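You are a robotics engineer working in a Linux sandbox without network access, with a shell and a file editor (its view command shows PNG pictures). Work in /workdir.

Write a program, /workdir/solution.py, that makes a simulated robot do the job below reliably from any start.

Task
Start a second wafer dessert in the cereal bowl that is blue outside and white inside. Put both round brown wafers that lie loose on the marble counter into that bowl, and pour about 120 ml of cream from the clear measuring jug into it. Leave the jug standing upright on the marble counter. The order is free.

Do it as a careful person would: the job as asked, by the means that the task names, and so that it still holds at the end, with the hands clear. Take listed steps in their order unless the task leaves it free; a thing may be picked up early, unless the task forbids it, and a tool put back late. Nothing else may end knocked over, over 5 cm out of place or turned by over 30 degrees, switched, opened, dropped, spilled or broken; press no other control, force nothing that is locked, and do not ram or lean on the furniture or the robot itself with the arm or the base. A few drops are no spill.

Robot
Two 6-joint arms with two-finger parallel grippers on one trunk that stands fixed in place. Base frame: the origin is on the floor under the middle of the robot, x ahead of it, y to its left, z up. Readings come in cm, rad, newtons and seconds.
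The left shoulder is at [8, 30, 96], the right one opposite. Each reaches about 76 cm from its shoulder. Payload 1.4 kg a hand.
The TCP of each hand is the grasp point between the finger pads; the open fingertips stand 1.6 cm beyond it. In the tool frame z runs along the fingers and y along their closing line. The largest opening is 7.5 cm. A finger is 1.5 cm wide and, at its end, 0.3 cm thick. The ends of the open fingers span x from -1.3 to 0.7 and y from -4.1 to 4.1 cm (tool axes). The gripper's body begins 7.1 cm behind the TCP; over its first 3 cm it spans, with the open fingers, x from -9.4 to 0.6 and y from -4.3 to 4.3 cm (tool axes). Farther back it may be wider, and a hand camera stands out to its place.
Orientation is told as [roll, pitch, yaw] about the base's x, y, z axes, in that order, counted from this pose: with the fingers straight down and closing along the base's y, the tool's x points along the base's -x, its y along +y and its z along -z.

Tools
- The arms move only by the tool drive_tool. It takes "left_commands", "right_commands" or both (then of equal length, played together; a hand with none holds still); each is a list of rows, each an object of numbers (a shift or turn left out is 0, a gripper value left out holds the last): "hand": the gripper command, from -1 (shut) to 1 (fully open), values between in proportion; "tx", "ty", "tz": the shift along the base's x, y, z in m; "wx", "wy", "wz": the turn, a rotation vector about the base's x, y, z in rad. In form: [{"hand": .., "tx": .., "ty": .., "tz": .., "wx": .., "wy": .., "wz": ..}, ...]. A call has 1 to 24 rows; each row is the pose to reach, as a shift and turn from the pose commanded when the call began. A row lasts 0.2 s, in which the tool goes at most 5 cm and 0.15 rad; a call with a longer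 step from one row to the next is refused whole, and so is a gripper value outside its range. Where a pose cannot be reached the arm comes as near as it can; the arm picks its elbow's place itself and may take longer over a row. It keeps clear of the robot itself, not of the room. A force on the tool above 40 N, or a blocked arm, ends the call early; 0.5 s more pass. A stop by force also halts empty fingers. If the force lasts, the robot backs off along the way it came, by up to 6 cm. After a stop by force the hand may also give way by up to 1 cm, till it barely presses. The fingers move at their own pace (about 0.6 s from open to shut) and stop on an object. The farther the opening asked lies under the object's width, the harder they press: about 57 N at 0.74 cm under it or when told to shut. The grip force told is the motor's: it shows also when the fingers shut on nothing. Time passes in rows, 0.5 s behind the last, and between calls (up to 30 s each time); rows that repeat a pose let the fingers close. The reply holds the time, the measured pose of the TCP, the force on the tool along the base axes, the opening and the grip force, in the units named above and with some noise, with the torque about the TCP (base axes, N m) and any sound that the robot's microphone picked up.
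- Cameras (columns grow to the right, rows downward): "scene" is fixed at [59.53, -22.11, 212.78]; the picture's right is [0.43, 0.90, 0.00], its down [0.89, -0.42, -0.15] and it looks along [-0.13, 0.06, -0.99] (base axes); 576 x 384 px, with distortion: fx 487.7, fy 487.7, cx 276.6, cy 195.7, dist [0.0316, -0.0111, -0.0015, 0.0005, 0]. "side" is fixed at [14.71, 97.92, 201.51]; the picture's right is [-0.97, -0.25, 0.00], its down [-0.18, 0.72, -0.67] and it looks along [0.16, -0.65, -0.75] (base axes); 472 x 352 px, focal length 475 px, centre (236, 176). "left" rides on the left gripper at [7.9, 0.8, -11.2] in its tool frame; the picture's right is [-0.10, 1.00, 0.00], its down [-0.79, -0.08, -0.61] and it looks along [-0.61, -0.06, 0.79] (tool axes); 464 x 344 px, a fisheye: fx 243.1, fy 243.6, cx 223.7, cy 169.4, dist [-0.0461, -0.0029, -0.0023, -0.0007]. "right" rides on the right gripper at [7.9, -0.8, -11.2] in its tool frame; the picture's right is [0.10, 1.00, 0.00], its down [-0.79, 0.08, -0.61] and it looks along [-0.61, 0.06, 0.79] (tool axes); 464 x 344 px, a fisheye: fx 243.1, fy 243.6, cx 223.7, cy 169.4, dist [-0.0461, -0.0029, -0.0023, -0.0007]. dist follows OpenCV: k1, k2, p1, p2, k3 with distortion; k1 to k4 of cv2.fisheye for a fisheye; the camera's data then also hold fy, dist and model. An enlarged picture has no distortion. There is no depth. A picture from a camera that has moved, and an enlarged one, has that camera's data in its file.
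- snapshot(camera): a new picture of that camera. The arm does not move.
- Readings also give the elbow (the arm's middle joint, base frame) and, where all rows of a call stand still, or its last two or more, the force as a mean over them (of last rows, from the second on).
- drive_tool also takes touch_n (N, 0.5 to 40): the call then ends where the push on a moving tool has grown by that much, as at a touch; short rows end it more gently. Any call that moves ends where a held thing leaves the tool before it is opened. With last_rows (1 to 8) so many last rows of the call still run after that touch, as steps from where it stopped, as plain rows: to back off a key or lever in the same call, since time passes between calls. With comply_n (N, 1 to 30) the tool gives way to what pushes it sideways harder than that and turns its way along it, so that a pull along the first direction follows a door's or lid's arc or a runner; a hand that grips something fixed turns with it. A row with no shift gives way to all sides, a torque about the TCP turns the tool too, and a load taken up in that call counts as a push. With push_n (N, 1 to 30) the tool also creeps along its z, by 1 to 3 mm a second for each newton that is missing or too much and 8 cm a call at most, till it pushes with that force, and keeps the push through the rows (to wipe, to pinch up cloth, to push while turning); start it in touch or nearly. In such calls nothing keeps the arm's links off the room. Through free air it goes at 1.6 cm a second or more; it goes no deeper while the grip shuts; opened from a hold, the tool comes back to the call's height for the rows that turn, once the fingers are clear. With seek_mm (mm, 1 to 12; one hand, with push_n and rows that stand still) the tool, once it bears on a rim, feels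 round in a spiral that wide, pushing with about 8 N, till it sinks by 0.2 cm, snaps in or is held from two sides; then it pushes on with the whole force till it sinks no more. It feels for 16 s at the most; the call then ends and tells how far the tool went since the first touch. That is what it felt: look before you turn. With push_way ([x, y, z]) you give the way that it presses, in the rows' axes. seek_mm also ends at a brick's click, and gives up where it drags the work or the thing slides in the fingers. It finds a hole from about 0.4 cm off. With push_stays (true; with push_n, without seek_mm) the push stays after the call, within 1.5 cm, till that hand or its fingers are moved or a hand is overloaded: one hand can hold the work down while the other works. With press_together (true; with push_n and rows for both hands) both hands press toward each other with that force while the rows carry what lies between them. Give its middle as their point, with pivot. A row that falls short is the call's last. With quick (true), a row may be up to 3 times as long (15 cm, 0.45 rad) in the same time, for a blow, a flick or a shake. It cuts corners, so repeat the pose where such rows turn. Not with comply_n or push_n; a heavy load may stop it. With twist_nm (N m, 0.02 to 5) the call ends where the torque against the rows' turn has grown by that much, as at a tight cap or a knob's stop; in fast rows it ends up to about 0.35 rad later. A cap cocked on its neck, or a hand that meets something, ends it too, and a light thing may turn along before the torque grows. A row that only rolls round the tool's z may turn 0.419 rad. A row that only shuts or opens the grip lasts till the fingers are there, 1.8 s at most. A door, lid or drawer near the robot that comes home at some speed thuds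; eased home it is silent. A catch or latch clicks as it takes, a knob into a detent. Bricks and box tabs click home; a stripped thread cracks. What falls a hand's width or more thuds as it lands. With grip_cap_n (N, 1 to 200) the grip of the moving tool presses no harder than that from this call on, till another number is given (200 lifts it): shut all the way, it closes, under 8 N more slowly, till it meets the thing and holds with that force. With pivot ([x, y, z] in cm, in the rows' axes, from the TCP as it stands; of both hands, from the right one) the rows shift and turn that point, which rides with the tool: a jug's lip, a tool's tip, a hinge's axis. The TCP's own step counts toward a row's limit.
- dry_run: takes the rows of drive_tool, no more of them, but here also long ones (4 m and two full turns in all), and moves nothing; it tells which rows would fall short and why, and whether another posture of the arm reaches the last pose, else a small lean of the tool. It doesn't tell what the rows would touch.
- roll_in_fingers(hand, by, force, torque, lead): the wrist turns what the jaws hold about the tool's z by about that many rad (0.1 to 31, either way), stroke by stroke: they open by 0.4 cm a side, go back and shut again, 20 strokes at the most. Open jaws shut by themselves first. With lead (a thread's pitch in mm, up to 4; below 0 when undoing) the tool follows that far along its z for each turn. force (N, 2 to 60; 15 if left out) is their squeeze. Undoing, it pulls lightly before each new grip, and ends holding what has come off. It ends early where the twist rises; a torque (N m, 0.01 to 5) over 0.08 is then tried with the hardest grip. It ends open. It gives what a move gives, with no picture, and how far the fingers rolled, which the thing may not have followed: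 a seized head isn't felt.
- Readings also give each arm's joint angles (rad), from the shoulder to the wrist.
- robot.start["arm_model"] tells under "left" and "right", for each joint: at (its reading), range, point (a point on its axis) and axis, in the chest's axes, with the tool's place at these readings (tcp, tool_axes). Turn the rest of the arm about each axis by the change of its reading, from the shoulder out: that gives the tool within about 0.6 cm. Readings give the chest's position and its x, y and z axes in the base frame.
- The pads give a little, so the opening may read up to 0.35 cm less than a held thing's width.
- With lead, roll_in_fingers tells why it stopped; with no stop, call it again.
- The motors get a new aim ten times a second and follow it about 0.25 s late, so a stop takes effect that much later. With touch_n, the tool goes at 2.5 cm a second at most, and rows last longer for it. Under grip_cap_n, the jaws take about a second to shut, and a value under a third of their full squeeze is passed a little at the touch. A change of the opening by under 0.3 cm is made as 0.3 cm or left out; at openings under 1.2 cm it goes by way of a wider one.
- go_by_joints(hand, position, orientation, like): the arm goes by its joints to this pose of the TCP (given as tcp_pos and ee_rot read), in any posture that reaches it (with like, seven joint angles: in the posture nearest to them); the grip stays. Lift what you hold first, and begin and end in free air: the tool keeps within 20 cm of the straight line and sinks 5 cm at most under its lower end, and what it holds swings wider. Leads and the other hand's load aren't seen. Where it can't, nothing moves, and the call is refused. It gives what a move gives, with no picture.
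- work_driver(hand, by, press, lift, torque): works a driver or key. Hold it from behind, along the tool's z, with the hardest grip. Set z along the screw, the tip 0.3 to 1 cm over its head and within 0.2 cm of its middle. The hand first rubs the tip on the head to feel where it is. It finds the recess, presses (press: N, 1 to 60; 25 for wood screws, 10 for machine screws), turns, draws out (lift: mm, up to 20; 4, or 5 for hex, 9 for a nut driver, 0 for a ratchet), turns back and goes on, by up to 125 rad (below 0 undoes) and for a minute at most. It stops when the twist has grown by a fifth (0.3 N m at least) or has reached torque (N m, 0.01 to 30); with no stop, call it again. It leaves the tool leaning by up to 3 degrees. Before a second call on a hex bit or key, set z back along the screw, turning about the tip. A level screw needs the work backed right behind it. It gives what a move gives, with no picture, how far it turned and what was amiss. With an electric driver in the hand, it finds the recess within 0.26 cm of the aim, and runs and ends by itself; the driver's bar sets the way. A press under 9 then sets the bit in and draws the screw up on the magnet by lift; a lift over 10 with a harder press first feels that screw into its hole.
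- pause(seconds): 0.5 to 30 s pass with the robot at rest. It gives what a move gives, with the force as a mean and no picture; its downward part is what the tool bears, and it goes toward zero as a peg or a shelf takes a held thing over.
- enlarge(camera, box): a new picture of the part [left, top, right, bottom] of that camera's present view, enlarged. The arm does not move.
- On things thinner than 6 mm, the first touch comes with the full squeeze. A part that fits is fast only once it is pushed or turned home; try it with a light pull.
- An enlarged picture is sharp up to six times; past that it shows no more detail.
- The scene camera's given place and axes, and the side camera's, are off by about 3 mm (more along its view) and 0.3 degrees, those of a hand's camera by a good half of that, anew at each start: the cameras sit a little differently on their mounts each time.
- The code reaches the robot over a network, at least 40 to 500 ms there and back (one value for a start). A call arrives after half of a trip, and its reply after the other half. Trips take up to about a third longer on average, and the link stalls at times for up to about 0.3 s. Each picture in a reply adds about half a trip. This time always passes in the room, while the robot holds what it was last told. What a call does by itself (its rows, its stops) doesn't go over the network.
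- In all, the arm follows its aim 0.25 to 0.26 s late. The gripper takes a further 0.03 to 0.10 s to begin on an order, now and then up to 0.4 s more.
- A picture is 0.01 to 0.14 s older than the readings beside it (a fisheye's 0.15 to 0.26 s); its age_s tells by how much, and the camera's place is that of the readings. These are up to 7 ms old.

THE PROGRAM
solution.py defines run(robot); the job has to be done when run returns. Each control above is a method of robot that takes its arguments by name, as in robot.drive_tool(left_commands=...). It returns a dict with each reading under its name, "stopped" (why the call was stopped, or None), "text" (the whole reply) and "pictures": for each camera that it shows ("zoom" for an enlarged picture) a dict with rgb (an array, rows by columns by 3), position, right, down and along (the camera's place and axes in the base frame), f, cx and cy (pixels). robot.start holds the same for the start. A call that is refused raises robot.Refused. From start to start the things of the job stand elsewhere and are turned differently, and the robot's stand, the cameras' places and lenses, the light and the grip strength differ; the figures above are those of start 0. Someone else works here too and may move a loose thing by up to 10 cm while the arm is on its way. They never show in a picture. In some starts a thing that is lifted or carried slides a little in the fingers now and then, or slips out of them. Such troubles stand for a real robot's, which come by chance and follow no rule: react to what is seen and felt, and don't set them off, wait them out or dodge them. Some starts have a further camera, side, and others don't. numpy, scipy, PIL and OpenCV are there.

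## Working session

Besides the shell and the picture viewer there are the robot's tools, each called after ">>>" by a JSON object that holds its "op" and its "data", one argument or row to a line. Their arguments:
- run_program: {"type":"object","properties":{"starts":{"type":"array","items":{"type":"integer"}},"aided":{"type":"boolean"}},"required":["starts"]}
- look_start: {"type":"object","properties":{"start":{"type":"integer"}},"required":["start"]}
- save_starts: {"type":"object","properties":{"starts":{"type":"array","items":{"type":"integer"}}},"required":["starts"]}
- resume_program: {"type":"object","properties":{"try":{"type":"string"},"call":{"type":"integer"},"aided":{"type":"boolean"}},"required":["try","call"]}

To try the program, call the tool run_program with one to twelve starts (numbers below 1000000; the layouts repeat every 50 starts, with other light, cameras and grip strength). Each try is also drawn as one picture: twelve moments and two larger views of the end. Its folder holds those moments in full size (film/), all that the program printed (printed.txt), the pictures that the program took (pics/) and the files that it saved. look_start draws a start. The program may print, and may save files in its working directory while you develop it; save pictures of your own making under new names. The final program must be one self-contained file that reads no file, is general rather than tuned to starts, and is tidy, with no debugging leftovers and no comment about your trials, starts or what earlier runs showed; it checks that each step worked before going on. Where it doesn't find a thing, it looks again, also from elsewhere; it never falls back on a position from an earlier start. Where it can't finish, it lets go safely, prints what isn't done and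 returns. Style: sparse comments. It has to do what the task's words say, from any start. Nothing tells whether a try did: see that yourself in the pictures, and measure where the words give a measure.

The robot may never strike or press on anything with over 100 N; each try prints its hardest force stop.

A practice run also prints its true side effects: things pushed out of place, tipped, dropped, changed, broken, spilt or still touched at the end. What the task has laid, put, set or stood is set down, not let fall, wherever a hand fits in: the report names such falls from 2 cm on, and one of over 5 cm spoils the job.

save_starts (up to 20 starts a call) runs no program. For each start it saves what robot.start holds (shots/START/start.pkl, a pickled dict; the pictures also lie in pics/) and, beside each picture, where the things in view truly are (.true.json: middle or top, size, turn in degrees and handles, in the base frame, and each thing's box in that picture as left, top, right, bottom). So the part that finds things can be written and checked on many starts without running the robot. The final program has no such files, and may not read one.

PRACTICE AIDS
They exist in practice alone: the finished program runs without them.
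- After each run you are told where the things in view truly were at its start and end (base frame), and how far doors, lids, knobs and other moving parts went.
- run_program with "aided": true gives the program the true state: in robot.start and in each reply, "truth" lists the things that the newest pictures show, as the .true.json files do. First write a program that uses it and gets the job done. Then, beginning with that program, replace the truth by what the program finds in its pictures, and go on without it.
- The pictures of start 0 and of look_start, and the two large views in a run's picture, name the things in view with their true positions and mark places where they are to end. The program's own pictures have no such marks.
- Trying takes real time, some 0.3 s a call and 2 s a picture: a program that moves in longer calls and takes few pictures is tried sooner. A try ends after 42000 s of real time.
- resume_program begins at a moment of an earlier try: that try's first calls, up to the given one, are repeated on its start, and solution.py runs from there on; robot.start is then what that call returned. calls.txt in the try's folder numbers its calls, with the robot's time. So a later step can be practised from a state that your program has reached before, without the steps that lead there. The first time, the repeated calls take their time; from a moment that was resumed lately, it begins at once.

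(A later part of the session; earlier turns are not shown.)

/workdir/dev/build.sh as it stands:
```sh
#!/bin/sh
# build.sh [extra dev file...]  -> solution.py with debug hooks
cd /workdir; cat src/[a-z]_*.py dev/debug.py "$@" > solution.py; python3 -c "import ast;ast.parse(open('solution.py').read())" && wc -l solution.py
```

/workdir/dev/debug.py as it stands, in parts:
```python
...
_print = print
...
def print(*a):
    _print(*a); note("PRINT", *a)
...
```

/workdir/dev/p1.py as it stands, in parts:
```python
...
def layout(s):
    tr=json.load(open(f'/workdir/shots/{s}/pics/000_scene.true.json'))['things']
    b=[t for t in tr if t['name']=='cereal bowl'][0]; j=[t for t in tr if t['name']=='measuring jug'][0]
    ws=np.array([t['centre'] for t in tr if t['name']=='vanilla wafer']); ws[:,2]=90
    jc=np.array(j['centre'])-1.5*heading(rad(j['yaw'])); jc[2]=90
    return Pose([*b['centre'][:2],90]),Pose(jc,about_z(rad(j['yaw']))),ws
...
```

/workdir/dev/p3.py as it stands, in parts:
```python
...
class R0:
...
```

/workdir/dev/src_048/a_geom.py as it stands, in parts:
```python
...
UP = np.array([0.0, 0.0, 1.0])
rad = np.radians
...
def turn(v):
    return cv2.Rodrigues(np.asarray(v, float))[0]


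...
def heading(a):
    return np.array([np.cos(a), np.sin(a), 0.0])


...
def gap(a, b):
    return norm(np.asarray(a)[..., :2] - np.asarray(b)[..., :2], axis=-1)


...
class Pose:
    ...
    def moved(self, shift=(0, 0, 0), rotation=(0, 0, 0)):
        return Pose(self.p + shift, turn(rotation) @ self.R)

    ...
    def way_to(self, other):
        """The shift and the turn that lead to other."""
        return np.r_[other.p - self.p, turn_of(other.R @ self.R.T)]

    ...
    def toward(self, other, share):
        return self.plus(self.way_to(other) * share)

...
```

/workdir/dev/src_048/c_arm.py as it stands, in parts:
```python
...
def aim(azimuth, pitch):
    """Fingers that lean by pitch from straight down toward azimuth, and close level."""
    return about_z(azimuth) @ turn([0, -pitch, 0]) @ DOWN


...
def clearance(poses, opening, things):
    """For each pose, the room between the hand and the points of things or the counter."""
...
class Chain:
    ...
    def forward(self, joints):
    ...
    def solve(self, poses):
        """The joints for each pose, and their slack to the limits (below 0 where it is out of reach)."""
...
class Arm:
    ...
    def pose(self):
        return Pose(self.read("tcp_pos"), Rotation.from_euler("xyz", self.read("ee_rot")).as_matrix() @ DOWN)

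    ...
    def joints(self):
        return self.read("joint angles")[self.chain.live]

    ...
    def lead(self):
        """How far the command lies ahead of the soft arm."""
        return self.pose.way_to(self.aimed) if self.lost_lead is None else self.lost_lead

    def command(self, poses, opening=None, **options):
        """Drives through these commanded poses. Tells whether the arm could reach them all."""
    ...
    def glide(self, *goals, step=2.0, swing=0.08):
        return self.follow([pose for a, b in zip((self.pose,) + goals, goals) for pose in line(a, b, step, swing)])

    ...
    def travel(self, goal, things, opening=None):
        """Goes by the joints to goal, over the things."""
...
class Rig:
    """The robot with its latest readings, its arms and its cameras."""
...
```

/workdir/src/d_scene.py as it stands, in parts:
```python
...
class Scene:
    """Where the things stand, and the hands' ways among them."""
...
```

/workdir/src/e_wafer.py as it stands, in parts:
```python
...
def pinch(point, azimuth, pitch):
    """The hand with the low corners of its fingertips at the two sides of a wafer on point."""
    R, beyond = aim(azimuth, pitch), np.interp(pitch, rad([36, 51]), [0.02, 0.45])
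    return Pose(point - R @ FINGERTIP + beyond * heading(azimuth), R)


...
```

```bash
cd /workdir; cat > dev/x19.py <<'EOF'

def lags(arm):
    def exact(pose):
        q = arm.joints.copy()
        for _ in range(12):
            p, R, places, axes = arm.chain.forward(q[None])
            J = np.concatenate([np.cross(axes[0], p[0] - places[0]), axes[0]], -1).T
            q += np.linalg.solve(J, Pose(p[0], R[0]).way_to(pose))
        return q
    return np.round(1000 * (exact(arm.aimed) - exact(arm.pose))).astype(int)

def run(robot):
    rig = Rig(robot)
    for side in ("left", "right"):
        arm = rig.arms[side]
        s = arm.sign
        az = -0.52 * s
        base = Pose([59, 3.5 * s, 113], aim(az, rad(57)))
        arm.travel(base, np.zeros((0, 3)))
        def go(name, shift, jstep):
            goal = arm.aimed.moved(shift)
            q = arm.chain.solve([arm.aimed, goal])[0]
            n = max(2, int(np.abs(q[1] - q[0]).max() / jstep) + 1)
            a, qa = arm.pose, arm.joints
            arm.command([arm.aimed.toward(goal, (i + 1) / n) for i in range(n)])
            _print(side, name, "n", n, "err", arm.pose.p - a.p - shift, "dq", np.round(1000 * (arm.joints - qa)).astype(int), "lag", lags(arm), "q", arm.joints[1:3], "leadz %.1f" % arm.lead[2])
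        h = heading(az)
        for jstep in (0.02, 0.12):
            for name, shift in (("fwd", 2 * h), ("fwd", 2 * h), ("down", -2 * UP), ("down", -2 * UP), ("up", 2 * UP), ("up", 2 * UP), ("back", -2 * h), ("back", -2 * h)):
                go(name, shift, jstep)
        arm.travel(Pose([26, 42 * arm.sign, 110], aim(0.3 * arm.sign, rad(30))), np.zeros((0, 3)))
EOF
sh dev/build.sh dev/x19.py
```

```text
1696 solution.py
```

>>> {"op": "run_program", "data": {
  "starts": [289,254],
  "aided": true
}}

```text
start 289: the program ran to its end; ended at 79 s after 36 calls; force stops 0; side effects: none; picture: runs/050_start289/film.png
truly, at the start (base frame, cm): vanilla wafer middle [56.8, 24.9, 90.4], turned -20.0 degrees; cereal bowl middle [64.6, 0.2, 93.4], turned 114.0 degrees; vanilla wafer middle [49.7, -7.9, 90.4], turned 173.0 degrees; measuring jug middle [62.6, -22.2, 97.2], turned -25.0 degrees; counter front top [61.0, -5.0, 90.0], turned -90.0 degrees; right dish cupboard door middle [52.4, -31.9, 51.1], turned to 0.0 degrees (shut 0.0, open 108.0); top utensil unit drawer middle [72.3, 53.0, 78.0], slid to 0.0 (shut 0.0, open 47.5); kitchen scale tare button middle [69.8, 59.9, 91.9], slid to -0.0 (shut 0.0, open 0.2)
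truly, at the end (base frame, cm): vanilla wafer middle [56.8, 24.9, 90.4], turned -20.0 degrees; cereal bowl middle [64.6, 0.2, 93.4], turned 114.0 degrees; vanilla wafer middle [49.7, -7.9, 90.4], turned 173.0 degrees; measuring jug middle [64.7, -18.5, 97.2], turned -87.0 degrees; counter front top [61.0, -5.0, 90.0], turned -90.0 degrees
truly, parts that move: right dish cupboard door turns from 0 (shut) to 108 (open) degrees: 0 at the start, 0 to 0 on the way, 0 at the end; top utensil unit drawer slides from 0 (shut) to 475 (open) mm: 0 at the start, 0 to 0 on the way, 0 at the end; kitchen scale tare button slides from 0 (shut) to 2 (open) mm: -0 at the start, -0 to -0 on the way, -0 at the end
 [   0   43 -200  115    0    0] lag [  2  43 -61  46  -1  -2] q [0.68 0.67] leadz -0.8
left up n 2 err [-0.01 -0.01 -1.63] dq [   0  162 -351  227    0    0] lag [   2 -265  526 -272   -1   -2] q [0.85 0.32] leadz 0.8
left back n 2 err [ 0.22 -0.15  1.1 ] dq [  -2 -237  414 -213   -2    0] lag [  1  35 -67  57  -2  -3] q [0.61 0.74] leadz -0.3
left back n 2 err [ 0.07 -0.07 -0.78] dq [  -2 -119  211  -82   -1   -2] lag [  0  21 -62  54  -3  -4] q [0.49 0.95] leadz 0.5
right fwd n 4 err [-0.99 -0.57 -0.12] dq [   2  117 -213   94    0    0] lag [  5   5 -18  10   1  -3] q [0.84 0.33] leadz 0.4
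right fwd n 4 err [-1.81 -0.88 -0.05] dq [  2  28 -58  33   0   0] lag [   3  275 -570  288    0   -4] q [0.87 0.27] leadz 0.5
right down n 5 err [ 0.1   0.08 -0.14] dq [   0 -161  402 -239    0    0] lag [  2  19 -54  26  -1  -4] q [0.7  0.67] leadz 0.6
right down n 10 err [ 0.1   0.07 -0.54] dq [   1  -40  166 -113    0    0] lag [  2  -4 -25   9   2  -3] q [0.67 0.84] leadz 1.1
right up n 10 err [-0.19 -0.06  1.49] dq [   0   28 -173  111    0    0] lag [  2  31 -50  31   2  -3] q [0.69 0.67] leadz -0.4
right up n 5 err [ 0.02  0.03 -1.74] dq [   0  183 -386  246    0    0] lag [  2 -15  -3  -9   3  -3] q [0.88 0.28] leadz 1.4
right back n 8 err [0.11 0.08 0.29] dq [  -1 -234  421 -193    0    0] lag [  0   4 -38  12  -3  -6] q [0.64 0.7 ] leadz 1.1
right back n 11 err [0.06 0.06 0.09] dq [  -2 -127  206  -84    0   -2] lag [  0  -4 -23   7  -2  -5] q [0.52 0.91] leadz 1.0
right fwd n 2 err [-0.2  -0.14  1.28] dq [   2   92 -177   50    0    2] lag [  1  36 -62  42  -1  -4] q [0.61 0.73] leadz -0.3
right fwd n 2 err [ 0.08 -0.    0.52] dq [   1  226 -420  178    0    0] lag [  2  24 -26  34   1  -3] q [0.83 0.31] leadz -0.8
right down n 2 err [ 0.34  0.14 -2.85] dq [   0  -84  323 -165    0    0] lag [  2 -26 -12  -3   1  -3] q [0.75 0.63] leadz 2.1
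right down n 2 err [-0.28 -0.03  1.02] dq [   0  -88  207 -145    2    0] lag [  1  -1 -29  13   1  -3] q [0.66 0.84] leadz 1.0
right up n 2 err [-0.22 -0.18  1.66] dq [   0   21 -160  103   -2    0] lag [  2  43 -64  41   2  -3] q [0.68 0.68] leadz -0.6
right up n 2 err [0.13 0.1  0.07] dq [   0  152 -370  209    2    0] lag [  1 -84 192 -80   0  -3] q [0.83 0.31] leadz -0.7
right back n 2 err [ 0.04  0.11 -1.95] dq [   0 -183  377 -132   -2    0] lag [  0  -7 -20  -5   0  -4] q [0.65 0.69] leadz 1.3
right back n 2 err [0.16 0.04 0.91] dq [  -3 -138  206  -95   -1   -2] lag [-1 -2 -8  6 -3 -6] q [0.51 0.89] leadz 0.3

start 254: the program ran to its end; ended at 76 s after 36 calls; force stops 0; side effects: none; picture: runs/050_start254/film.png
truly, at the start (base frame, cm): vanilla wafer middle [57.2, 23.7, 90.4], turned 112.0 degrees; cereal bowl middle [66.7, 10.6, 93.4], turned 171.0 degrees; vanilla wafer middle [54.4, 3.5, 90.4], turned -171.0 degrees; measuring jug middle [56.4, -17.6, 97.2], turned 159.0 degrees; counter front top [61.0, 5.0, 90.0], turned -90.0 degrees; right dish cupboard door middle [52.4, -21.9, 51.1], turned to 0.0 degrees (shut 0.0, open 108.0); left dish cupboard door middle [52.4, 17.9, 51.1], turned to 0.0 degrees (shut 0.0, open 108.0)
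truly, at the end (base frame, cm): vanilla wafer middle [57.2, 23.7, 90.4], turned 112.0 degrees; cereal bowl middle [66.7, 10.6, 93.4], turned 171.0 degrees; vanilla wafer middle [54.4, 3.5, 90.4], turned -171.0 degrees; measuring jug middle [59.2, -13.8, 97.2], turned 130.0 degrees; counter front top [61.0, 5.0, 90.0], turned -90.0 degrees
truly, parts that move: right dish cupboard door turns from 0 (shut) to 108 (open) degrees: 0 at the start, 0 to 0 on the way, 0 at the end; left dish cupboard door turns from 0 (shut) to 108 (open) degrees: 0 at the start, 0 to 0 on the way, 0 at the end
1 -62  43  -3  -3] q [0.68 0.68] leadz -0.6
left up n 2 err [-0.07  0.04  0.15] dq [  -2  147 -367  216   -2    0] lag [     1   6273 -12811   6564     -3     -4] q [0.83 0.31] leadz -0.8
left back n 2 err [ 0.25 -0.11 -2.44] dq [  -1 -194  419 -169    0    0] lag [  1   9 -65  26  -3  -4] q [0.64 0.73] leadz 1.7
left back n 2 err [-0.06 -0.07  1.15] dq [  -2 -129  180  -70   -2   -2] lag [ -1   7 -27  13  -5  -5] q [0.51 0.91] leadz 0.5
right fwd n 4 err [-1.09 -0.59  2.35] dq [   2   94 -237   77    0    0] lag [ 2  1 52 -3 -3 -4] q [0.82 0.3 ] leadz -1.8
right fwd n 4 err [-1.6 -0.9 -1.4] dq [  0  31 -23  25   0   0] lag [    3 -3177  6517 -3323     0    -3] q [0.85 0.27] leadz -0.4
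right down n 6 err [-0.04  0.   -1.75] dq [   0 -158  435 -238    0    0] lag [  2  28 -89  39  -2  -3] q [0.69 0.71] leadz 1.3
right down n 10 err [0.11 0.07 0.37] dq [   0  -44  150 -113    0    0] lag [  2   7 -41  18  -2  -3] q [0.65 0.86] leadz 1.0
right up n 10 err [-0.11 -0.07  1.23] dq [   0   31 -168  110    0    0] lag [  2  39 -66  40  -1  -3] q [0.68 0.69] leadz -0.3
right up n 6 err [ 0.02  0.01 -1.28] dq [   0  170 -373  237    0    0] lag [     2 -44015  88010 -44013     -2     -3] q [0.85 0.32] leadz 1.0
right back n 8 err [0.53 0.26 0.5 ] dq [  -4 -225  412 -218   -4   -2] lag [  2  15 -57  52  -1  -3] q [0.63 0.73] leadz 0.5
right back n 11 err [-0.36 -0.1  -0.34] dq [  -2 -121  192  -47   -1    0] lag [  0   4 -32  15  -3  -4] q [0.51 0.92] leadz 0.9
right fwd n 2 err [-0.36 -0.15  1.37] dq [   4   91 -185   61    1    0] lag [  0  47 -70  42  -2  -3] q [0.6  0.74] leadz -0.5
right fwd n 2 err [ 0.06 -0.06 -0.51] dq [   2  248 -440  208    2    2] lag [   2   57 -107   51    1   -2] q [0.84 0.3 ] leadz -0.0
right down n 2 err [0.29 0.07 0.61] dq [   0 -164  392 -253    0    0] lag [  3  43 -71  56   0  -2] q [0.68 0.69] leadz -0.6
right down n 2 err [-0.18 -0.04 -2.09] dq [  0 -33 187 -98   0   0] lag [  3   9 -55  19   1  -2] q [0.65 0.88] leadz 1.5
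right up n 2 err [0.1  0.13 2.05] dq [   1   38 -199  110    0    0] lag [  1  38 -59  45  -1  -3] q [0.69 0.68] leadz -0.6
right up n 2 err [-0.14 -0.15 -1.26] dq [  -1  133 -305  204    0    0] lag [     3   6464 -12947   6472      1     -2] q [0.82 0.37] leadz 0.7
right back n 2 err [0.29 0.22 0.68] dq [  -2 -210  372 -189   -2   -2] lag [  1  31 -67  53   0  -3] q [0.61 0.74] leadz 0.0
right back n 2 err [-0.04  0.01 -1.87] dq [ -2 -99 200 -52  -1  -2] lag [  0   0 -57  24  -2  -3] q [0.51 0.94] leadz 1.9
```

```bash
cd /workdir
cat > dev/x20.py <<'EOF'

def swung(arm, pose, rise):
    _, _, places, axes = (part[0] for part in arm.chain.forward(arm.joints[None]))
    lever = np.cross(axes[1], pose.p - places[1])[2]
    return Pose(places[1], turn(axes[1] * rise / lever)) * pose.moved(-places[1])

def run(robot):
    rig = Rig(robot)
    arm = rig.arms["left"]
    for dist, pitch in ((62.5, 57), (60, 57), (42, 30)):
        az = -0.1
        base = Pose(np.array([8, 30, 103]) + dist * heading(az), aim(az, rad(pitch)))
        arm.travel(base.moved(3 * UP - 3 * heading(az)), np.zeros((0, 3)))
        arm.glide(base, step=1.0)
        _print("at", dist, arm.pose.p - base.p, arm.joints)
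        for step in (0.6, 1.2):
            for goal in (98.0, 96.0, 104.0):
                for k in range(4):
                    rise = goal - arm.pose.p[2]
                    if abs(rise) < 0.25: break
                    n = int(abs(rise) / step) + 1
                    a, qa = arm.pose, arm.joints
                    arm.command([swung(arm, arm.aimed, rise * (i + 1) / n) for i in range(n)])
                    _print(" step", step, "goal", goal, "n", n, "rise %.2f" % rise, "got", arm.pose.p - a.p, "left %.2f" % (goal - arm.pose.p[2]), "dq", np.round(1000 * (arm.joints - qa)).astype(int), "leadz %.1f" % arm.lead[2])
EOF
sh dev/build.sh dev/x20.py
```

```text
1689 solution.py
```

>>> {"op": "run_program", "data": {
  "starts": [289,239],
  "aided": true
}}

```text
start 289: the program ran to its end; ended at 83 s after 45 calls; force stops 0; side effects: none; picture: runs/051_start289/film.png
truly, at the start (base frame, cm): vanilla wafer middle [56.8, 24.9, 90.4], turned -20.0 degrees; cereal bowl middle [64.6, 0.2, 93.4], turned 114.0 degrees; vanilla wafer middle [49.7, -7.9, 90.4], turned 173.0 degrees; measuring jug middle [62.6, -22.2, 97.2], turned -25.0 degrees; counter front top [61.0, -5.0, 90.0], turned -90.0 degrees; right dish cupboard door middle [52.4, -31.9, 51.1], turned to 0.0 degrees (shut 0.0, open 108.0); top utensil unit drawer middle [72.3, 53.0, 78.0], slid to 0.0 (shut 0.0, open 47.5); kitchen scale tare button middle [69.8, 59.9, 91.9], slid to -0.0 (shut 0.0, open 0.2)
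truly, at the end (base frame, cm): vanilla wafer middle [56.8, 24.9, 90.4], turned -20.0 degrees; cereal bowl middle [64.6, 0.2, 93.4], turned 114.0 degrees; vanilla wafer middle [49.7, -7.9, 90.4], turned 173.0 degrees; measuring jug middle [62.6, -22.2, 97.2], turned -25.0 degrees; counter front top [61.0, -5.0, 90.0], turned -90.0 degrees; right dish cupboard door middle [52.4, -31.9, 51.1], turned to 0.0 degrees (shut 0.0, open 108.0); kitchen scale tare button middle [69.8, 59.9, 91.9], slid to -0.0 (shut 0.0, open 0.2); stemless glass middle [87.0, 44.0, 96.0], turned -92.0 degrees
truly, parts that move: right dish cupboard door turns from 0 (shut) to 108 (open) degrees: 0 at the start, 0 to 0 on the way, 0 at the end; top utensil unit drawer slides from 0 (shut) to 475 (open) mm: 0 at the start, 0 to 0 on the way, 0 at the end; kitchen scale tare button slides from 0 (shut) to 2 (open) mm: -0 at the start, -0 to -0 on the way, -0 at the end
.6 goal 104.0 n 3 rise 1.65 got [-0.27 -0.15  1.77] left -0.12 dq [  2 -29  -2   4   0   0] leadz 1.0
 step 1.2 goal 98.0 n 6 rise -6.12 got [ 0.31  0.04 -4.26] left -1.86 dq [  0  57  26 -20   0   2] leadz -0.9
 step 1.2 goal 98.0 n 2 rise -1.86 got [ 0.11 -0.08 -2.11] left 0.25 dq [ 1 39 -7  7  2  0] leadz -0.7
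 step 1.2 goal 98.0 n 1 rise 0.25 got [ 0.02  0.13 -0.02] left 0.27 dq [-3  1 -3  2 -2  0] leadz -0.4
 step 1.2 goal 98.0 n 1 rise 0.27 got [0.03 0.   0.01] left 0.26 dq [ 0  0  3 -5  0  0] leadz -0.1
 step 1.2 goal 96.0 n 2 rise -1.74 got [-0.01 -0.05 -0.85] left -0.89 dq [ 2 13  2  2  0  0] leadz -1.0
 step 1.2 goal 96.0 n 1 rise -0.89 got [ 0.    0.02 -1.33] left 0.44 dq [-2 24 -7  7  0  0] leadz -0.6
 step 1.2 goal 96.0 n 1 rise 0.44 got [0.01 0.01 0.04] left 0.40 dq [ 0 -2  4 -6  0  0] leadz -0.2
 step 1.2 goal 96.0 n 1 rise 0.40 got [-0.06  0.07 -0.02] left 0.42 dq [-2  2 -4  7 -2  0] leadz 0.2
 step 1.2 goal 104.0 n 8 rise 8.42 got [-0.38 -0.01  7.36] left 1.06 dq [   2 -122    0    0    2    0] leadz 1.3
 step 1.2 goal 104.0 n 1 rise 1.06 got [-0.11  0.06  1.17] left -0.11 dq [  0 -21   2  -1   0   0] leadz 1.2
at 42 [-0.65  0.08  0.43] [ 0.09  0.34  1.25  1.04  1.57 -0.01]
 step 0.6 goal 98.0 n 10 rise -5.43 got [ 0.77 -0.07 -5.26] left -0.17 dq [  2 122  10 -13   4   3] leadz -0.4
 step 0.6 goal 96.0 n 4 rise -2.17 got [ 0.12 -0.01 -2.25] left 0.08 dq [ -2  61 -14   8   0   0] leadz -0.3
 step 0.6 goal 104.0 n 14 rise 8.08 got [-0.55  0.12  6.93] left 1.15 dq [  -1 -164    0    0   -4    0] leadz 0.8
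 step 0.6 goal 104.0 n 2 rise 1.15 got [-0.18 -0.07  1.31] left -0.16 dq [  3 -31   0  -3   2   0] leadz 0.6
 step 1.2 goal 98.0 n 6 rise -6.16 got [ 0.58 -0.13 -4.96] left -1.20 dq [  0 117   2   3   0   0] leadz -0.7
 step 1.2 goal 98.0 n 2 rise -1.20 got [ 0.05  0.09 -1.49] left 0.29 dq [-3 36 -4  4 -3  0] leadz -0.4
 step 1.2 goal 98.0 n 1 rise 0.29 got [ 0.01  0.01 -0.02] left 0.31 dq [ 0  0  2 -2  0 -1] leadz -0.1
 step 1.2 goal 98.0 n 1 rise 0.31 got [ 0.06  0.02 -0.01] left 0.32 dq [ 0 -2  4 -5  0  1] leadz 0.3
 step 1.2 goal 96.0 n 2 rise -1.68 got [ 0.04  0.01 -1.08] left -0.60 dq [ 0 28 -6  5 -2 -1] leadz -0.3
 step 1.2 goal 96.0 n 1 rise -0.60 got [ 0.01 -0.02 -0.37] left -0.23 dq [ 0  9  2 -2  2  0] leadz -0.6
 step 1.2 goal 104.0 n 7 rise 7.77 got [-0.6   0.11  6.61] left 1.16 dq [   0 -164    9   -7    3    0] leadz 0.5
 step 1.2 goal 104.0 n 1 rise 1.16 got [-0.19  0.    1.  ] left 0.16 dq [  0 -23  -2   2   0   0] leadz 0.7

start 239: the program ran to its end; ended at 66 s after 41 calls; force stops 0; side effects: none; picture: runs/051_start239/film.png
truly, at the start (base frame, cm): vanilla wafer middle [56.8, 24.9, 90.4], turned -20.0 degrees; cereal bowl middle [64.6, 0.2, 93.4], turned 114.0 degrees; vanilla wafer middle [49.7, -7.9, 90.4], turned 173.0 degrees; measuring jug middle [62.6, -22.2, 97.2], turned -25.0 degrees; counter front top [61.0, -5.0, 90.0], turned -90.0 degrees; right dish cupboard door middle [52.4, -31.9, 51.1], turned to 0.0 degrees (shut 0.0, open 108.0); top utensil unit drawer middle [72.3, 53.0, 78.0], slid to 0.0 (shut 0.0, open 47.5); kitchen scale tare button middle [69.8, 59.9, 91.9], slid to -0.0 (shut 0.0, open 0.2)
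truly, at the end (base frame, cm): vanilla wafer middle [56.8, 24.9, 90.4], turned -20.0 degrees; cereal bowl middle [64.6, 0.2, 93.4], turned 114.0 degrees; vanilla wafer middle [49.7, -7.9, 90.4], turned 173.0 degrees; measuring jug middle [62.6, -22.2, 97.2], turned -25.0 degrees; counter front top [61.0, -5.0, 90.0], turned -90.0 degrees; right dish cupboard door middle [52.4, -31.9, 51.1], turned to 0.0 degrees (shut 0.0, open 108.0); kitchen scale tare button middle [69.8, 59.9, 91.9], slid to -0.0 (shut 0.0, open 0.2); stemless glass middle [87.0, 44.0, 96.0], turned -92.0 degrees
truly, parts that move: right dish cupboard door turns from 0 (shut) to 108 (open) degrees: 0 at the start, 0 to 0 on the way, 0 at the end; top utensil unit drawer slides from 0 (shut) to 475 (open) mm: 0 at the start, 0 to 0 on the way, 0 at the end; kitchen scale tare button slides from 0 (shut) to 2 (open) mm: -0 at the start, -0 to -0 on the way, -0 at the end
   2   0] leadz 0.8
 step 1.2 goal 104.0 n 1 rise 1.15 got [-0.24  0.02  0.74] left 0.41 dq [  0 -28  28 -13  -2   1] leadz 1.2
 step 1.2 goal 104.0 n 1 rise 0.41 got [ 0.06 -0.01  0.47] left -0.06 dq [ 0 -2 -7  0  0  0] leadz 1.2
at 60 [-0.48 -0.03 -0.13] [ 0.1   0.72  0.93  0.53  1.57 -0.  ]
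 step 0.6 goal 98.0 n 9 rise -4.87 got [ 0.55 -0.12 -4.27] left -0.60 dq [ 0 76 -4 -9 -1  1] leadz -0.7
 step 0.6 goal 98.0 n 1 rise -0.60 got [ 0.06  0.07 -0.59] left -0.01 dq [ 0 13 -1  0  0  0] leadz -0.8
 step 0.6 goal 96.0 n 4 rise -2.01 got [ 0.07 -0.06 -2.  ] left -0.01 dq [ 0 33 -2  0  0  0] leadz -0.8
 step 0.6 goal 104.0 n 14 rise 7.99 got [-0.32  0.1   6.29] left 1.70 dq [  -2 -103   -4    3   -4    0] leadz 0.9
 step 0.6 goal 104.0 n 3 rise 1.70 got [-0.21 -0.01  1.44] left 0.26 dq [  0 -28   9  -7   0  -1] leadz 1.2
 step 0.6 goal 104.0 n 1 rise 0.26 got [0.   0.04 0.1 ] left 0.16 dq [ 0  2 -9  7  0  0] leadz 1.3
 step 1.2 goal 98.0 n 5 rise -5.84 got [ 0.31 -0.11 -3.85] left -1.99 dq [ 2 62  4 -1  2  1] leadz -0.7
 step 1.2 goal 98.0 n 2 rise -1.99 got [ 0.16  0.08 -1.93] left -0.06 dq [-2 30  5 -6  0 -1] leadz -0.8
 step 1.2 goal 96.0 n 2 rise -2.06 got [ 0.   -0.04 -1.85] left -0.21 dq [ 0 32  0  2  2  0] leadz -1.0
 step 1.2 goal 104.0 n 7 rise 7.79 got [-0.22  0.    5.61] left 2.18 dq [  0 -89  -9   5  -4   0] leadz 1.2
 step 1.2 goal 104.0 n 2 rise 2.18 got [-0.26  0.02  2.32] left -0.14 dq [  0 -37  -3   4   2   0] leadz 1.1
at 42 [-0.65  0.06  0.48] [ 0.1   0.33  1.25  1.03  1.57 -0.01]
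 step 0.6 goal 98.0 n 10 rise -5.48 got [ 0.83 -0.12 -5.39] left -0.09 dq [ -2 131  -2  -9  -7   0] leadz -0.4
 step 0.6 goal 96.0 n 4 rise -2.09 got [ 0.05 -0.01 -2.02] left -0.07 dq [ 0 47  2  0  0  0] leadz -0.5
 step 0.6 goal 104.0 n 14 rise 7.93 got [-0.57 -0.06  6.64] left 1.29 dq [   4 -158    0    0    3    0] leadz 0.8
 step 0.6 goal 104.0 n 3 rise 1.29 got [-0.24  0.22  1.28] left 0.01 dq [ -5 -30  -2   2  -3   0] leadz 0.8
 step 1.2 goal 98.0 n 5 rise -5.99 got [ 0.69 -0.21 -4.68] left -1.31 dq [  3 117  -7   7   2   0] leadz -0.6
 step 1.2 goal 98.0 n 2 rise -1.31 got [ 0.11  0.07 -1.37] left 0.06 dq [-2 33  0 -4  0  0] leadz -0.5
 step 1.2 goal 96.0 n 2 rise -1.94 got [ 0.03  0.01 -1.86] left -0.08 dq [ 2 40  5 -5  0  0] leadz -0.6
 step 1.2 goal 104.0 n 7 rise 7.92 got [-0.53 -0.04  6.51] left 1.41 dq [   0 -162   11   -8   -2    0] leadz 0.8
 step 1.2 goal 104.0 n 2 rise 1.41 got [-0.35  0.12  1.63] left -0.22 dq [ -2 -37  -2   5   0  -2] leadz 0.5
```

```bash
cd /workdir; cat > dev/p12.py <<'EOF'
import re,glob,numpy as np
rows=[]
for f in sorted(glob.glob('runs/04[1248]_start*/log.txt')):
    L=[l for l in open(f) if 'sight bowl_from_aside' in l]
    prev=None
    for l in L:
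        n=int(l.split()[0][1:])
        v=[np.array(x.split(),float) for x in re.findall(r'\[([^\]]*)\]',l)]
        if prev and n-prev[0]<=5: rows.append((f[5:18],prev[1],v)); prev=None
        else:
            if prev: print('single',f[5:18],prev)
            prev=(n,v)
np.set_printoptions(precision=2,suppress=True,linewidth=200)
d=np.array([r[2][1] for r in rows]); print(len(rows),'second-first: mean',d.mean(0),'std',d.std(0),'max',np.abs(d).max(0))
for r in rows:
    if np.abs(r[2][1]).max()>0.6 or min(r[1][3].min(),r[2][3].min())<0.7: print(r[0],r[1][1],r[1][2],r[1][3],'|',r[2][1],r[2][2],r[2][3])
e=np.array([r[1][1] for r in rows]); print('first',e.mean(0),e.std(0),e.min(0),e.max(0))
EOF
python3 dev/p12.py
```

```text
single 044_start239/ (62, [array([64.54,  1.22, 88.2 ]), array([-0.06,  1.63, -1.8 ]), array([ 3.17,  4.4 , -0.  ]), array([0.97, 1.  , 1.  ])])
single 044_start239/ (87, [array([64.62,  1.09, 88.27]), array([ 0.02,  1.51, -1.73]), array([ 3.08,  4.35, -0.  ]), array([1., 1., 1.])])
single 048_start289/ (116, [array([66.44,  0.64, 92.26]), array([1.93, 0.21, 2.26]), array([ 2.22, -0.2 ,  0.  ]), array([0.37, 0.6 , 0.87])])
72 second-first: mean [-0.01  0.03  0.06] std [0.2  0.19 0.32] max [0.63 0.69 1.36]
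041_start55/l [ 1.22  0.57 -0.6 ] [1.62 1.72 0.  ] [1.   0.73 1.  ] | [-0.13 -0.04  0.13] [0.12 0.31 0.  ] [1.   0.63 1.  ]
041_start72/l [ 0.36 -0.22  0.94] [-0.68 -3.63  0.  ] [1.   0.63 1.  ] | [0.12 0.12 0.18] [ 0.77 -0.15  0.  ] [1.   0.67 0.97]
041_start78/l [ 0.83 -0.08  0.51] [ 0.01 -2.33  0.  ] [1.   0.67 1.  ] | [-0.09  0.04  0.11] [-0.04  0.18  0.  ] [1.   0.73 1.  ]
044_start226/ [0.39 1.74 1.48] [ 2.16 -4.53 -0.  ] [1.  0.6 1. ] | [0.03 0.39 0.63] [ 0.47 -0.56 -0.  ] [1.  0.7 1. ]
044_start227/ [-0.36 -0.07 -0.23] [ 1.07  0.71 -0.  ] [1. 1. 1.] | [-0.47  0.41 -0.89] [0.82 1.25 0.  ] [1.   0.83 1.  ]
044_start236/ [ 0.53 -0.16  0.87] [-0.99 -1.74 -0.  ] [1.  0.6 1. ] | [-0.14 -0.15 -0.01] [ 0.05  0.18 -0.  ] [1.   0.67 1.  ]
044_start239/ [ 0.33  1.31 -1.44] [ 2.88  4.01 -0.  ] [0.93 0.97 0.95] | [-0.35  0.5  -0.89] [ 0.59  1.31 -0.  ] [0.97 1.   0.95]
044_start239/ [-0.02  1.49 -1.81] [ 3.12  4.5  -0.  ] [0.97 1.   0.97] | [0.23 0.66 1.36] [ 1.01  1.18 -0.  ] [0.57 0.17 0.37]
044_start239/ [-0.2   1.42 -2.01] [2.64 4.51 0.  ] [0.97 1.   0.82] | [0.61 0.05 0.28] [-0.07 -0.11 -0.  ] [0.83 0.93 0.91]
048_start236/ [ 0.36 -0.33  0.7 ] [-1.29 -0.78  0.  ] [1.  0.8 1. ] | [0.03 0.02 0.13] [ 0.38 -0.68  0.  ] [1.   0.67 1.  ]
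048_start264/ [-0.6  -1.78  2.65] [ 0.88 -0.19  0.  ] [0.2  0.97 0.46] | [-0.12 -0.18  0.9 ] [-1.83 -1.24 -0.  ] [0.9  1.   0.91]
048_start289/ [-0.13  0.89 -2.24] [ 3.09  4.35 -0.  ] [0.93 1.   1.  ] | [ 0.61 -0.14  0.32] [0.15 0.45 0.  ] [0.97 1.   0.98]
048_start289/ [ 0.57  0.71 -1.49] [2.61 3.67 0.  ] [0.97 1.   0.89] | [-0.63 -0.69 -1.16] [-0.56  0.74 -0.  ] [0.37 0.53 0.14]
first [0.13 0.21 0.03] [0.51 0.84 0.99] [-0.97 -1.94 -2.24] [1.27 1.88 2.65]
```

```bash
cd /workdir; cut -c1-200 runs/048_start264/log.txt | head -50; cat dev/p11.py; for s in 254 236; do grep -B6 -A2 "left the tool;" runs/048_start$s/log.txt | cut -c1-190; done
```

```text
#1 t2       TRUE wafer [72.80 21.60 90.40] yaw -19.00 tilt 0
#1 t2       TRUE wafer [52.80 -1.30 90.40] yaw 134.00 tilt 0
#1 t2       TRUE bowl [66.30 4.30 93.40] yaw -28.00 tilt 0
#1 t2       TRUE jug [58.90 -22.90 97.20] yaw -176.00 tilt 0
#6 t8 locate scene fit_bowl [66.59  4.43 90.  ] 0.00 1.00
#6 t8 calm 0.88 0.26
#7 t8 locate scene fit_jug [ 60.59 -22.61  90.  ] -177.02 1.00
#7 t8 survey [[53. -1. 90.] [73.  21.5 90. ]] 0.00
#7 t8 state 0 0.00 [0.00 0.00 0.00]
#7 t8 plan [[0.90 left -60.00 35.00] [-5.14 right 0.00 35.00]]
#8 t20       TRUE bowl [68.00 -1.50 93.40] yaw -28.00 tilt 0
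#9 t20 sight wafer_outline [52.85 -1.98 90.64] [-0.15 -0.98  0.64] [-2.94 -2.55 -0.  ] [1. 1.]
#13 t24 sight wafer_outline [52.81 -1.82 90.65] [-0.04  0.16  0.01] [-1.26 -0.25 -0.  ] [1. 1.]
#18 t30 sight wafer_outline [52.79 -1.73 90.53] [-0.02  0.08 -0.12] [-0.31  0.06 -0.  ] [1. 1.]
#18 t30 miss -0.12 0.20 -0.19 [ 0.04 -0.02 -1.32  0.01  0.01  0.  ]
#19 t34 shut 2.62 6.8
#20 t36       TRUE wafer [51.70 -0.20 92.50] yaw 136.00 tilt 4
#21 t38       TRUE wafer [65.10 5.30 100.70] yaw 166.00 tilt 16
#22 t38 sight bowl_from_aside [65.99  2.65 92.65] [-0.6  -1.78  2.65] [ 0.88 -0.19  0.  ] [0.2  0.97 0.46]
#23 t40       TRUE wafer [50.80 3.40 98.80] yaw 137.00 tilt 1
#25 t40 locate scene fit_bowl [68.25 -1.33 90.  ] 0.00 0.89
#25 t40 calm 0.88 0.26
#26 t45       TRUE wafer [65.60 -0.40 99.40] yaw 165.00 tilt 24
#27 t45 sight bowl_from_aside [68.13 -1.52 90.9 ] [-0.12 -0.18  0.9 ] [-1.83 -1.24 -0.  ] [0.9  1.   0.91]
#28 t47       TRUE wafer [66.20 -0.30 98.70] yaw 167.00 tilt 25
#29 t48       TRUE wafer [72.80 21.60 90.40] yaw -19.00 tilt 0
#30 t48       TRUE wafer [66.10 -0.10 99.60] yaw 168.00 tilt 26
#31 t48 sight bowl_from_aside [67.95 -1.47 90.99] [-0.17  0.05  0.09] [0.1  0.04 0.  ] [0.83 1.   0.91]
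#32 t50       TRUE wafer [69.20 -1.60 98.60] yaw 168.00 tilt 28
#33 t52       TRUE wafer [69.30 -1.70 96.60] yaw 167.00 tilt 26
#34 t53       TRUE wafer [69.30 -1.70 94.30] yaw 167.00 tilt 25
#35 t54 low [ 0.02 -0.03 -0.54] 2.62 [ 1.43 -0.82  4.55] 66.91
#36 t55       TRUE wafer [69.70 -2.10 91.20] yaw 164.00 tilt 0
#38 t58 out [-0.07 -0.04  0.34]
#41 t61 out [-0.02 -0.04  0.22]
#44 t66 locate scene fit_bowl [68.25 -1.33 90.  ] 0.00 1.00
#44 t66 calm 0.86 0.27
#45 t66 locate scene fit_jug [ 60.59 -22.6   90.  ] -177.01 1.00
#45 t66 survey [[73.  21.5 90. ]] 1.07
#45 t66 state 1 0.00 [0.00 0.00 0.00]
#45 t66 plan []
#45 t66 PRINT A step failed: no hand reaches the wafer.
#47 t66 locate scene fit_bowl [68.25 -1.33 90.  ] 0.00 1.00
#47 t66 calm 0.86 0.27
#48 t66 locate scene fit_jug [ 60.59 -22.6   90.  ] -177.00 1.00
#48 t66 survey [[73.  21.5 90. ]] 1.05
#48 t66 state 1 0.00 [0.00 0.00 0.00]
#48 t66 plan []
#48 t66 PRINT A step failed: no hand reaches the wafer.
#50 t66 locate scene fit_bowl [68.24 -1.33 90.  ] 0.00 1.00
from p3 import *
def st(arm,pose):
    q=arm.chain.solve([pose])[0][0]; s=arm.rig.state; P=arm.chain.poses(q[None])[0]
    j=np.array(s[arm.side+'_joint angles'],float); j[arm.chain.live]=q; s[arm.side+'_joint angles']=j
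    s[arm.side+'_tcp_pos']=P.p; s[arm.side+'_ee_rot']=Rotation.from_matrix(P.R@DOWN).as_euler('xyz')
for s in map(int,sys.argv[1:]):
    j=Scene(Rig(R0(s))); j.bowl,j.jug,ws=layout(s); j.front=min(w[0] for w in ws); o=f'{s} {j.bowl.p[:2].round(0)}: '; t0=time.time()
    for w in ws:
        m=WaferMove(j,w); h=m.release; sp=h(FINGERTIP); j.brown=np.vstack([j.brown]+[sp+ring(r,0,AROUND[::3]) for r in (.3,.6,.9,1.1,1.3)])
        sl=m.arm.chain.solve([j.bowl*h,j.bowl*over_rim(h)])[1].min(); rm=clearance([j.bowl*h],3.8,j.things())[0]
        a=(m.wafer*above(m.hand,3)).moved(2*UP); st(m.arm,a); r=m.arm.route(j.bowl*over_rim(h),j.things(),2.7); P=np.array([p([.4,0,1.7]) for p in r])
        o+=f'{m.arm.side[0]}{"R" if m.relay else ""} p{np.degrees(np.arccos(-h.R[2,2])):.0f} {sp[0]:.0f},{sp[1]:.0f} h{sp[2]-.75:.1f} sl{sl:.2f} rm{rm:.1f} back{P[:,0].min()-a([.4,0,1.7])[0]:.1f} top{P[:,2].max()-90:.1f} room{apart(P,j.things()):.1f}; '
    print(o,f'{time.time()-t0:.0f}s',flush=True)
#22 t42       TRUE wafer [53.10 4.40 92.80] yaw -170.00 tilt 3
#23 t45       TRUE wafer [64.90 10.90 100.00] yaw -126.00 tilt 14
#24 t45 sight bowl_from_aside [66.82 10.8  89.82] [-0.03 -0.02 -0.18] [0.38 0.41 0.  ] [1. 1. 1.]
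#25 t47       TRUE wafer [65.00 11.30 100.10] yaw -125.00 tilt 14
#27 t50       TRUE wafer [65.10 11.20 99.60] yaw -125.00 tilt 14
#28 t50 sight bowl_from_aside [66.71 10.49 89.77] [-0.11 -0.32 -0.06] [0.02 0.14 0.  ] [1.   1.   0.97]
#29 t53 TEXT 7 stopped stopped in row 6 (left hand): the held thing left the tool; the commanded pose is now the measured one
#29 t53       TRUE wafer [67.40 9.20 91.20] yaw -9.00 tilt 0
#30 t55       TRUE wafer [57.20 23.70 90.40] yaw 112.00 tilt 0
--
#44 t82 sight wafer_outline [57.16 23.41 89.81] [-0.02  0.08  0.12] [-0.64 -0.2  -0.  ] [1. 1.]
#48 t88 sight wafer_outline [57.21 23.45 89.74] [ 0.05  0.04 -0.07] [-0.38 -0.16 -0.  ] [1. 1.]
#48 t88 miss 0.09 0.06 -0.00 [-0.08 -0.02 -1.87  0.02  0.02 -0.  ]
#49 t92       TRUE wafer [56.90 23.50 90.40] yaw 112.00 tilt 0
#49 t92 shut 2.75 3.7
#50 t94       TRUE wafer [56.10 24.20 92.60] yaw 111.00 tilt 3
#51 t98 TEXT 9 stopped stopped in row 9 (left hand): the held thing left the tool; the commanded pose is now the measured one
#51 t98       TRUE wafer [67.50 10.90 91.60] yaw 180.00 tilt 18
#53 t102 PRINT A step failed: the move stopped in row 9 (left hand): the held thing left the tool.
#74 t118 sight bowl_from_aside [48.    0.74 90.7 ] [ 0.36 -0.33  0.7 ] [-1.29 -0.78  0.  ] [1.  0.8 1. ]
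#75 t120       TRUE wafer [45.70 3.00 99.30] yaw -21.00 tilt 12
#76 t120 sight bowl_from_aside [48.03  0.76 90.84] [0.03 0.02 0.13] [ 0.38 -0.68  0.  ] [1.   0.67 1.  ]
#77 t122       TRUE wafer [47.30 1.90 93.90] yaw -21.00 tilt 12
#78 t122       TRUE wafer [47.20 1.90 93.40] yaw -21.00 tilt 12
#78 t122       TRUE wafer [49.00 2.00 91.20] yaw -81.00 tilt 0
#79 t125 TEXT 4 stopped stopped in row 4 (left hand): the held thing left the tool; the commanded pose is now the measured one
#79 t125       TRUE wafer [47.80 1.30 91.50] yaw -23.00 tilt 14
#79 t125       TRUE wafer [50.10 1.30 91.20] yaw -78.00 tilt 0
```

```bash
cd /workdir/dev; cat p3.py | head -40; cat > p13.py <<'EOF'
from p3 import *
W=[];B=[]
for s in range(40):
    bowl,jug,ws=layout(s)
    d=lambda p:min(gap(p,[8,30]),gap(p,[8,-30]))
    B.append((round(d(bowl.p),1),s)); W+=[(round(d(w),1),s,tuple(np.round(w[:2],1).tolist())) for w in ws]
print([(float(a),b) for a,b in sorted(B)[-12:]]); print([(float(a),b,c) for a,b,c in sorted(W)[-12:]])
j=Scene(Rig(R0(14))); arm=j.arms[0]
for pitch in (45,48,51,54,57,60):
    ds=np.arange(62,70,.25); P=[pinch(np.array([8,30,90])+d*heading(-.1),-.1,rad(pitch)) for d in ds]
    sl=arm.chain.solve(P)[1]
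    print(pitch,'max d',ds[sl>0].max(),'d(.25)',ds[sl>.25].max() if (sl>.25).any() else None,'room',clearance(P[:1],4.8,[]).round(2))
EOF
python3 p13.py
```

```text
from p1 import *
for f in sorted(glob.glob('/workdir/src/[d-h]_*.py')): exec(compile(open(f).read(),f,'exec'))
def note(*a): pass
class R0:
    def __init__(s,n): s.start=pickle.load(open(f'/workdir/shots/{n}/start.pkl','rb'))
def plan(s,bowl,jug,ws):
    j=Scene(Rig(R0(s))); j.bowl,j.jug=bowl,jug; t0=time.time(); o=f'{s} y{np.degrees(j.jug.yaw):.0f}: '
    try:
        for w in ws:
            m=WaferMove(j,w); h=m.release; sp=h(FINGERTIP); j.brown=np.vstack([j.brown]+[sp+ring(r,0,AROUND[::3]) for r in (.3,.6,.9,1.1,1.3)])
            o+=f'{m.arm.side[0]} az{np.degrees(m.azimuth):.0f} p{np.degrees(m.pitch):.0f}->{np.degrees(np.arccos(-h.R[2,2])):.0f} {sp[0]:.0f},{sp[1]:.0f} h{sp[2]-.75:.1f}; '
        for _ in range(5):
            arm,hand,az,st=plan_pour(j)
            if max(st.off(j.jug))<.01: o+=f'POUR {arm.side[0]} p{np.degrees(np.arccos(-hand.R[2,2])):.0f} b{np.degrees(az):.0f}'; break
            a,h,js=plan_swivel(j,st); o+=f'[{a.side[0]} p{np.degrees(np.arccos(-h.R[2,2])):.0f} {np.degrees(js[-1].yaw):.0f}/{np.degrees(st.yaw):.0f} dy{js[-1].p[1]-j.jug.p[1]:.0f}] '; j.jug=js[-1]
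    except Trouble as e: o+='!!! '+str(e)
    print(o,f'{time.time()-t0:.0f}s',flush=True)
if __name__=='__main__':
  for s in map(int,sys.argv[1:]) if sys.argv[1:] else range(40): plan(s,*layout(s))
[(57.1, 24), (57.1, 27), (57.2, 12), (58.1, 11), (60.7, 18), (61.8, 4), (61.9, 7), (63.7, 14), (64.0, 39), (64.5, 6), (65.0, 29), (67.0, 16)]
[(50.1, 34, (56.4, 16.9)), (52.2, 29, (51.6, -1.3)), (52.3, 9, (60.3, 28.6)), (52.4, 18, (55.0, 6.9)), (53.2, 14, (52.8, -1.3)), (53.4, 4, (54.4, 3.5)), (53.5, 31, (60.7, 21.0)), (54.6, 33, (61.5, 19.3)), (55.7, 16, (63.1, 21.9)), (56.9, 28, (63.4, 17.0)), (62.0, 29, (69.3, 21.0)), (65.3, 14, (72.8, 21.6))]
45 max d 62.75 d(.25) None room [2.09]
48 max d 64.0 d(.25) 62.75 room [1.34]
51 max d 65.25 d(.25) 64.0 room [0.58]
54 max d 66.75 d(.25) 65.25 room [-0.18]
57 max d 67.75 d(.25) 66.5 room [-0.95]
60 max d 69.0 d(.25) 67.75 room [-1.72]
```

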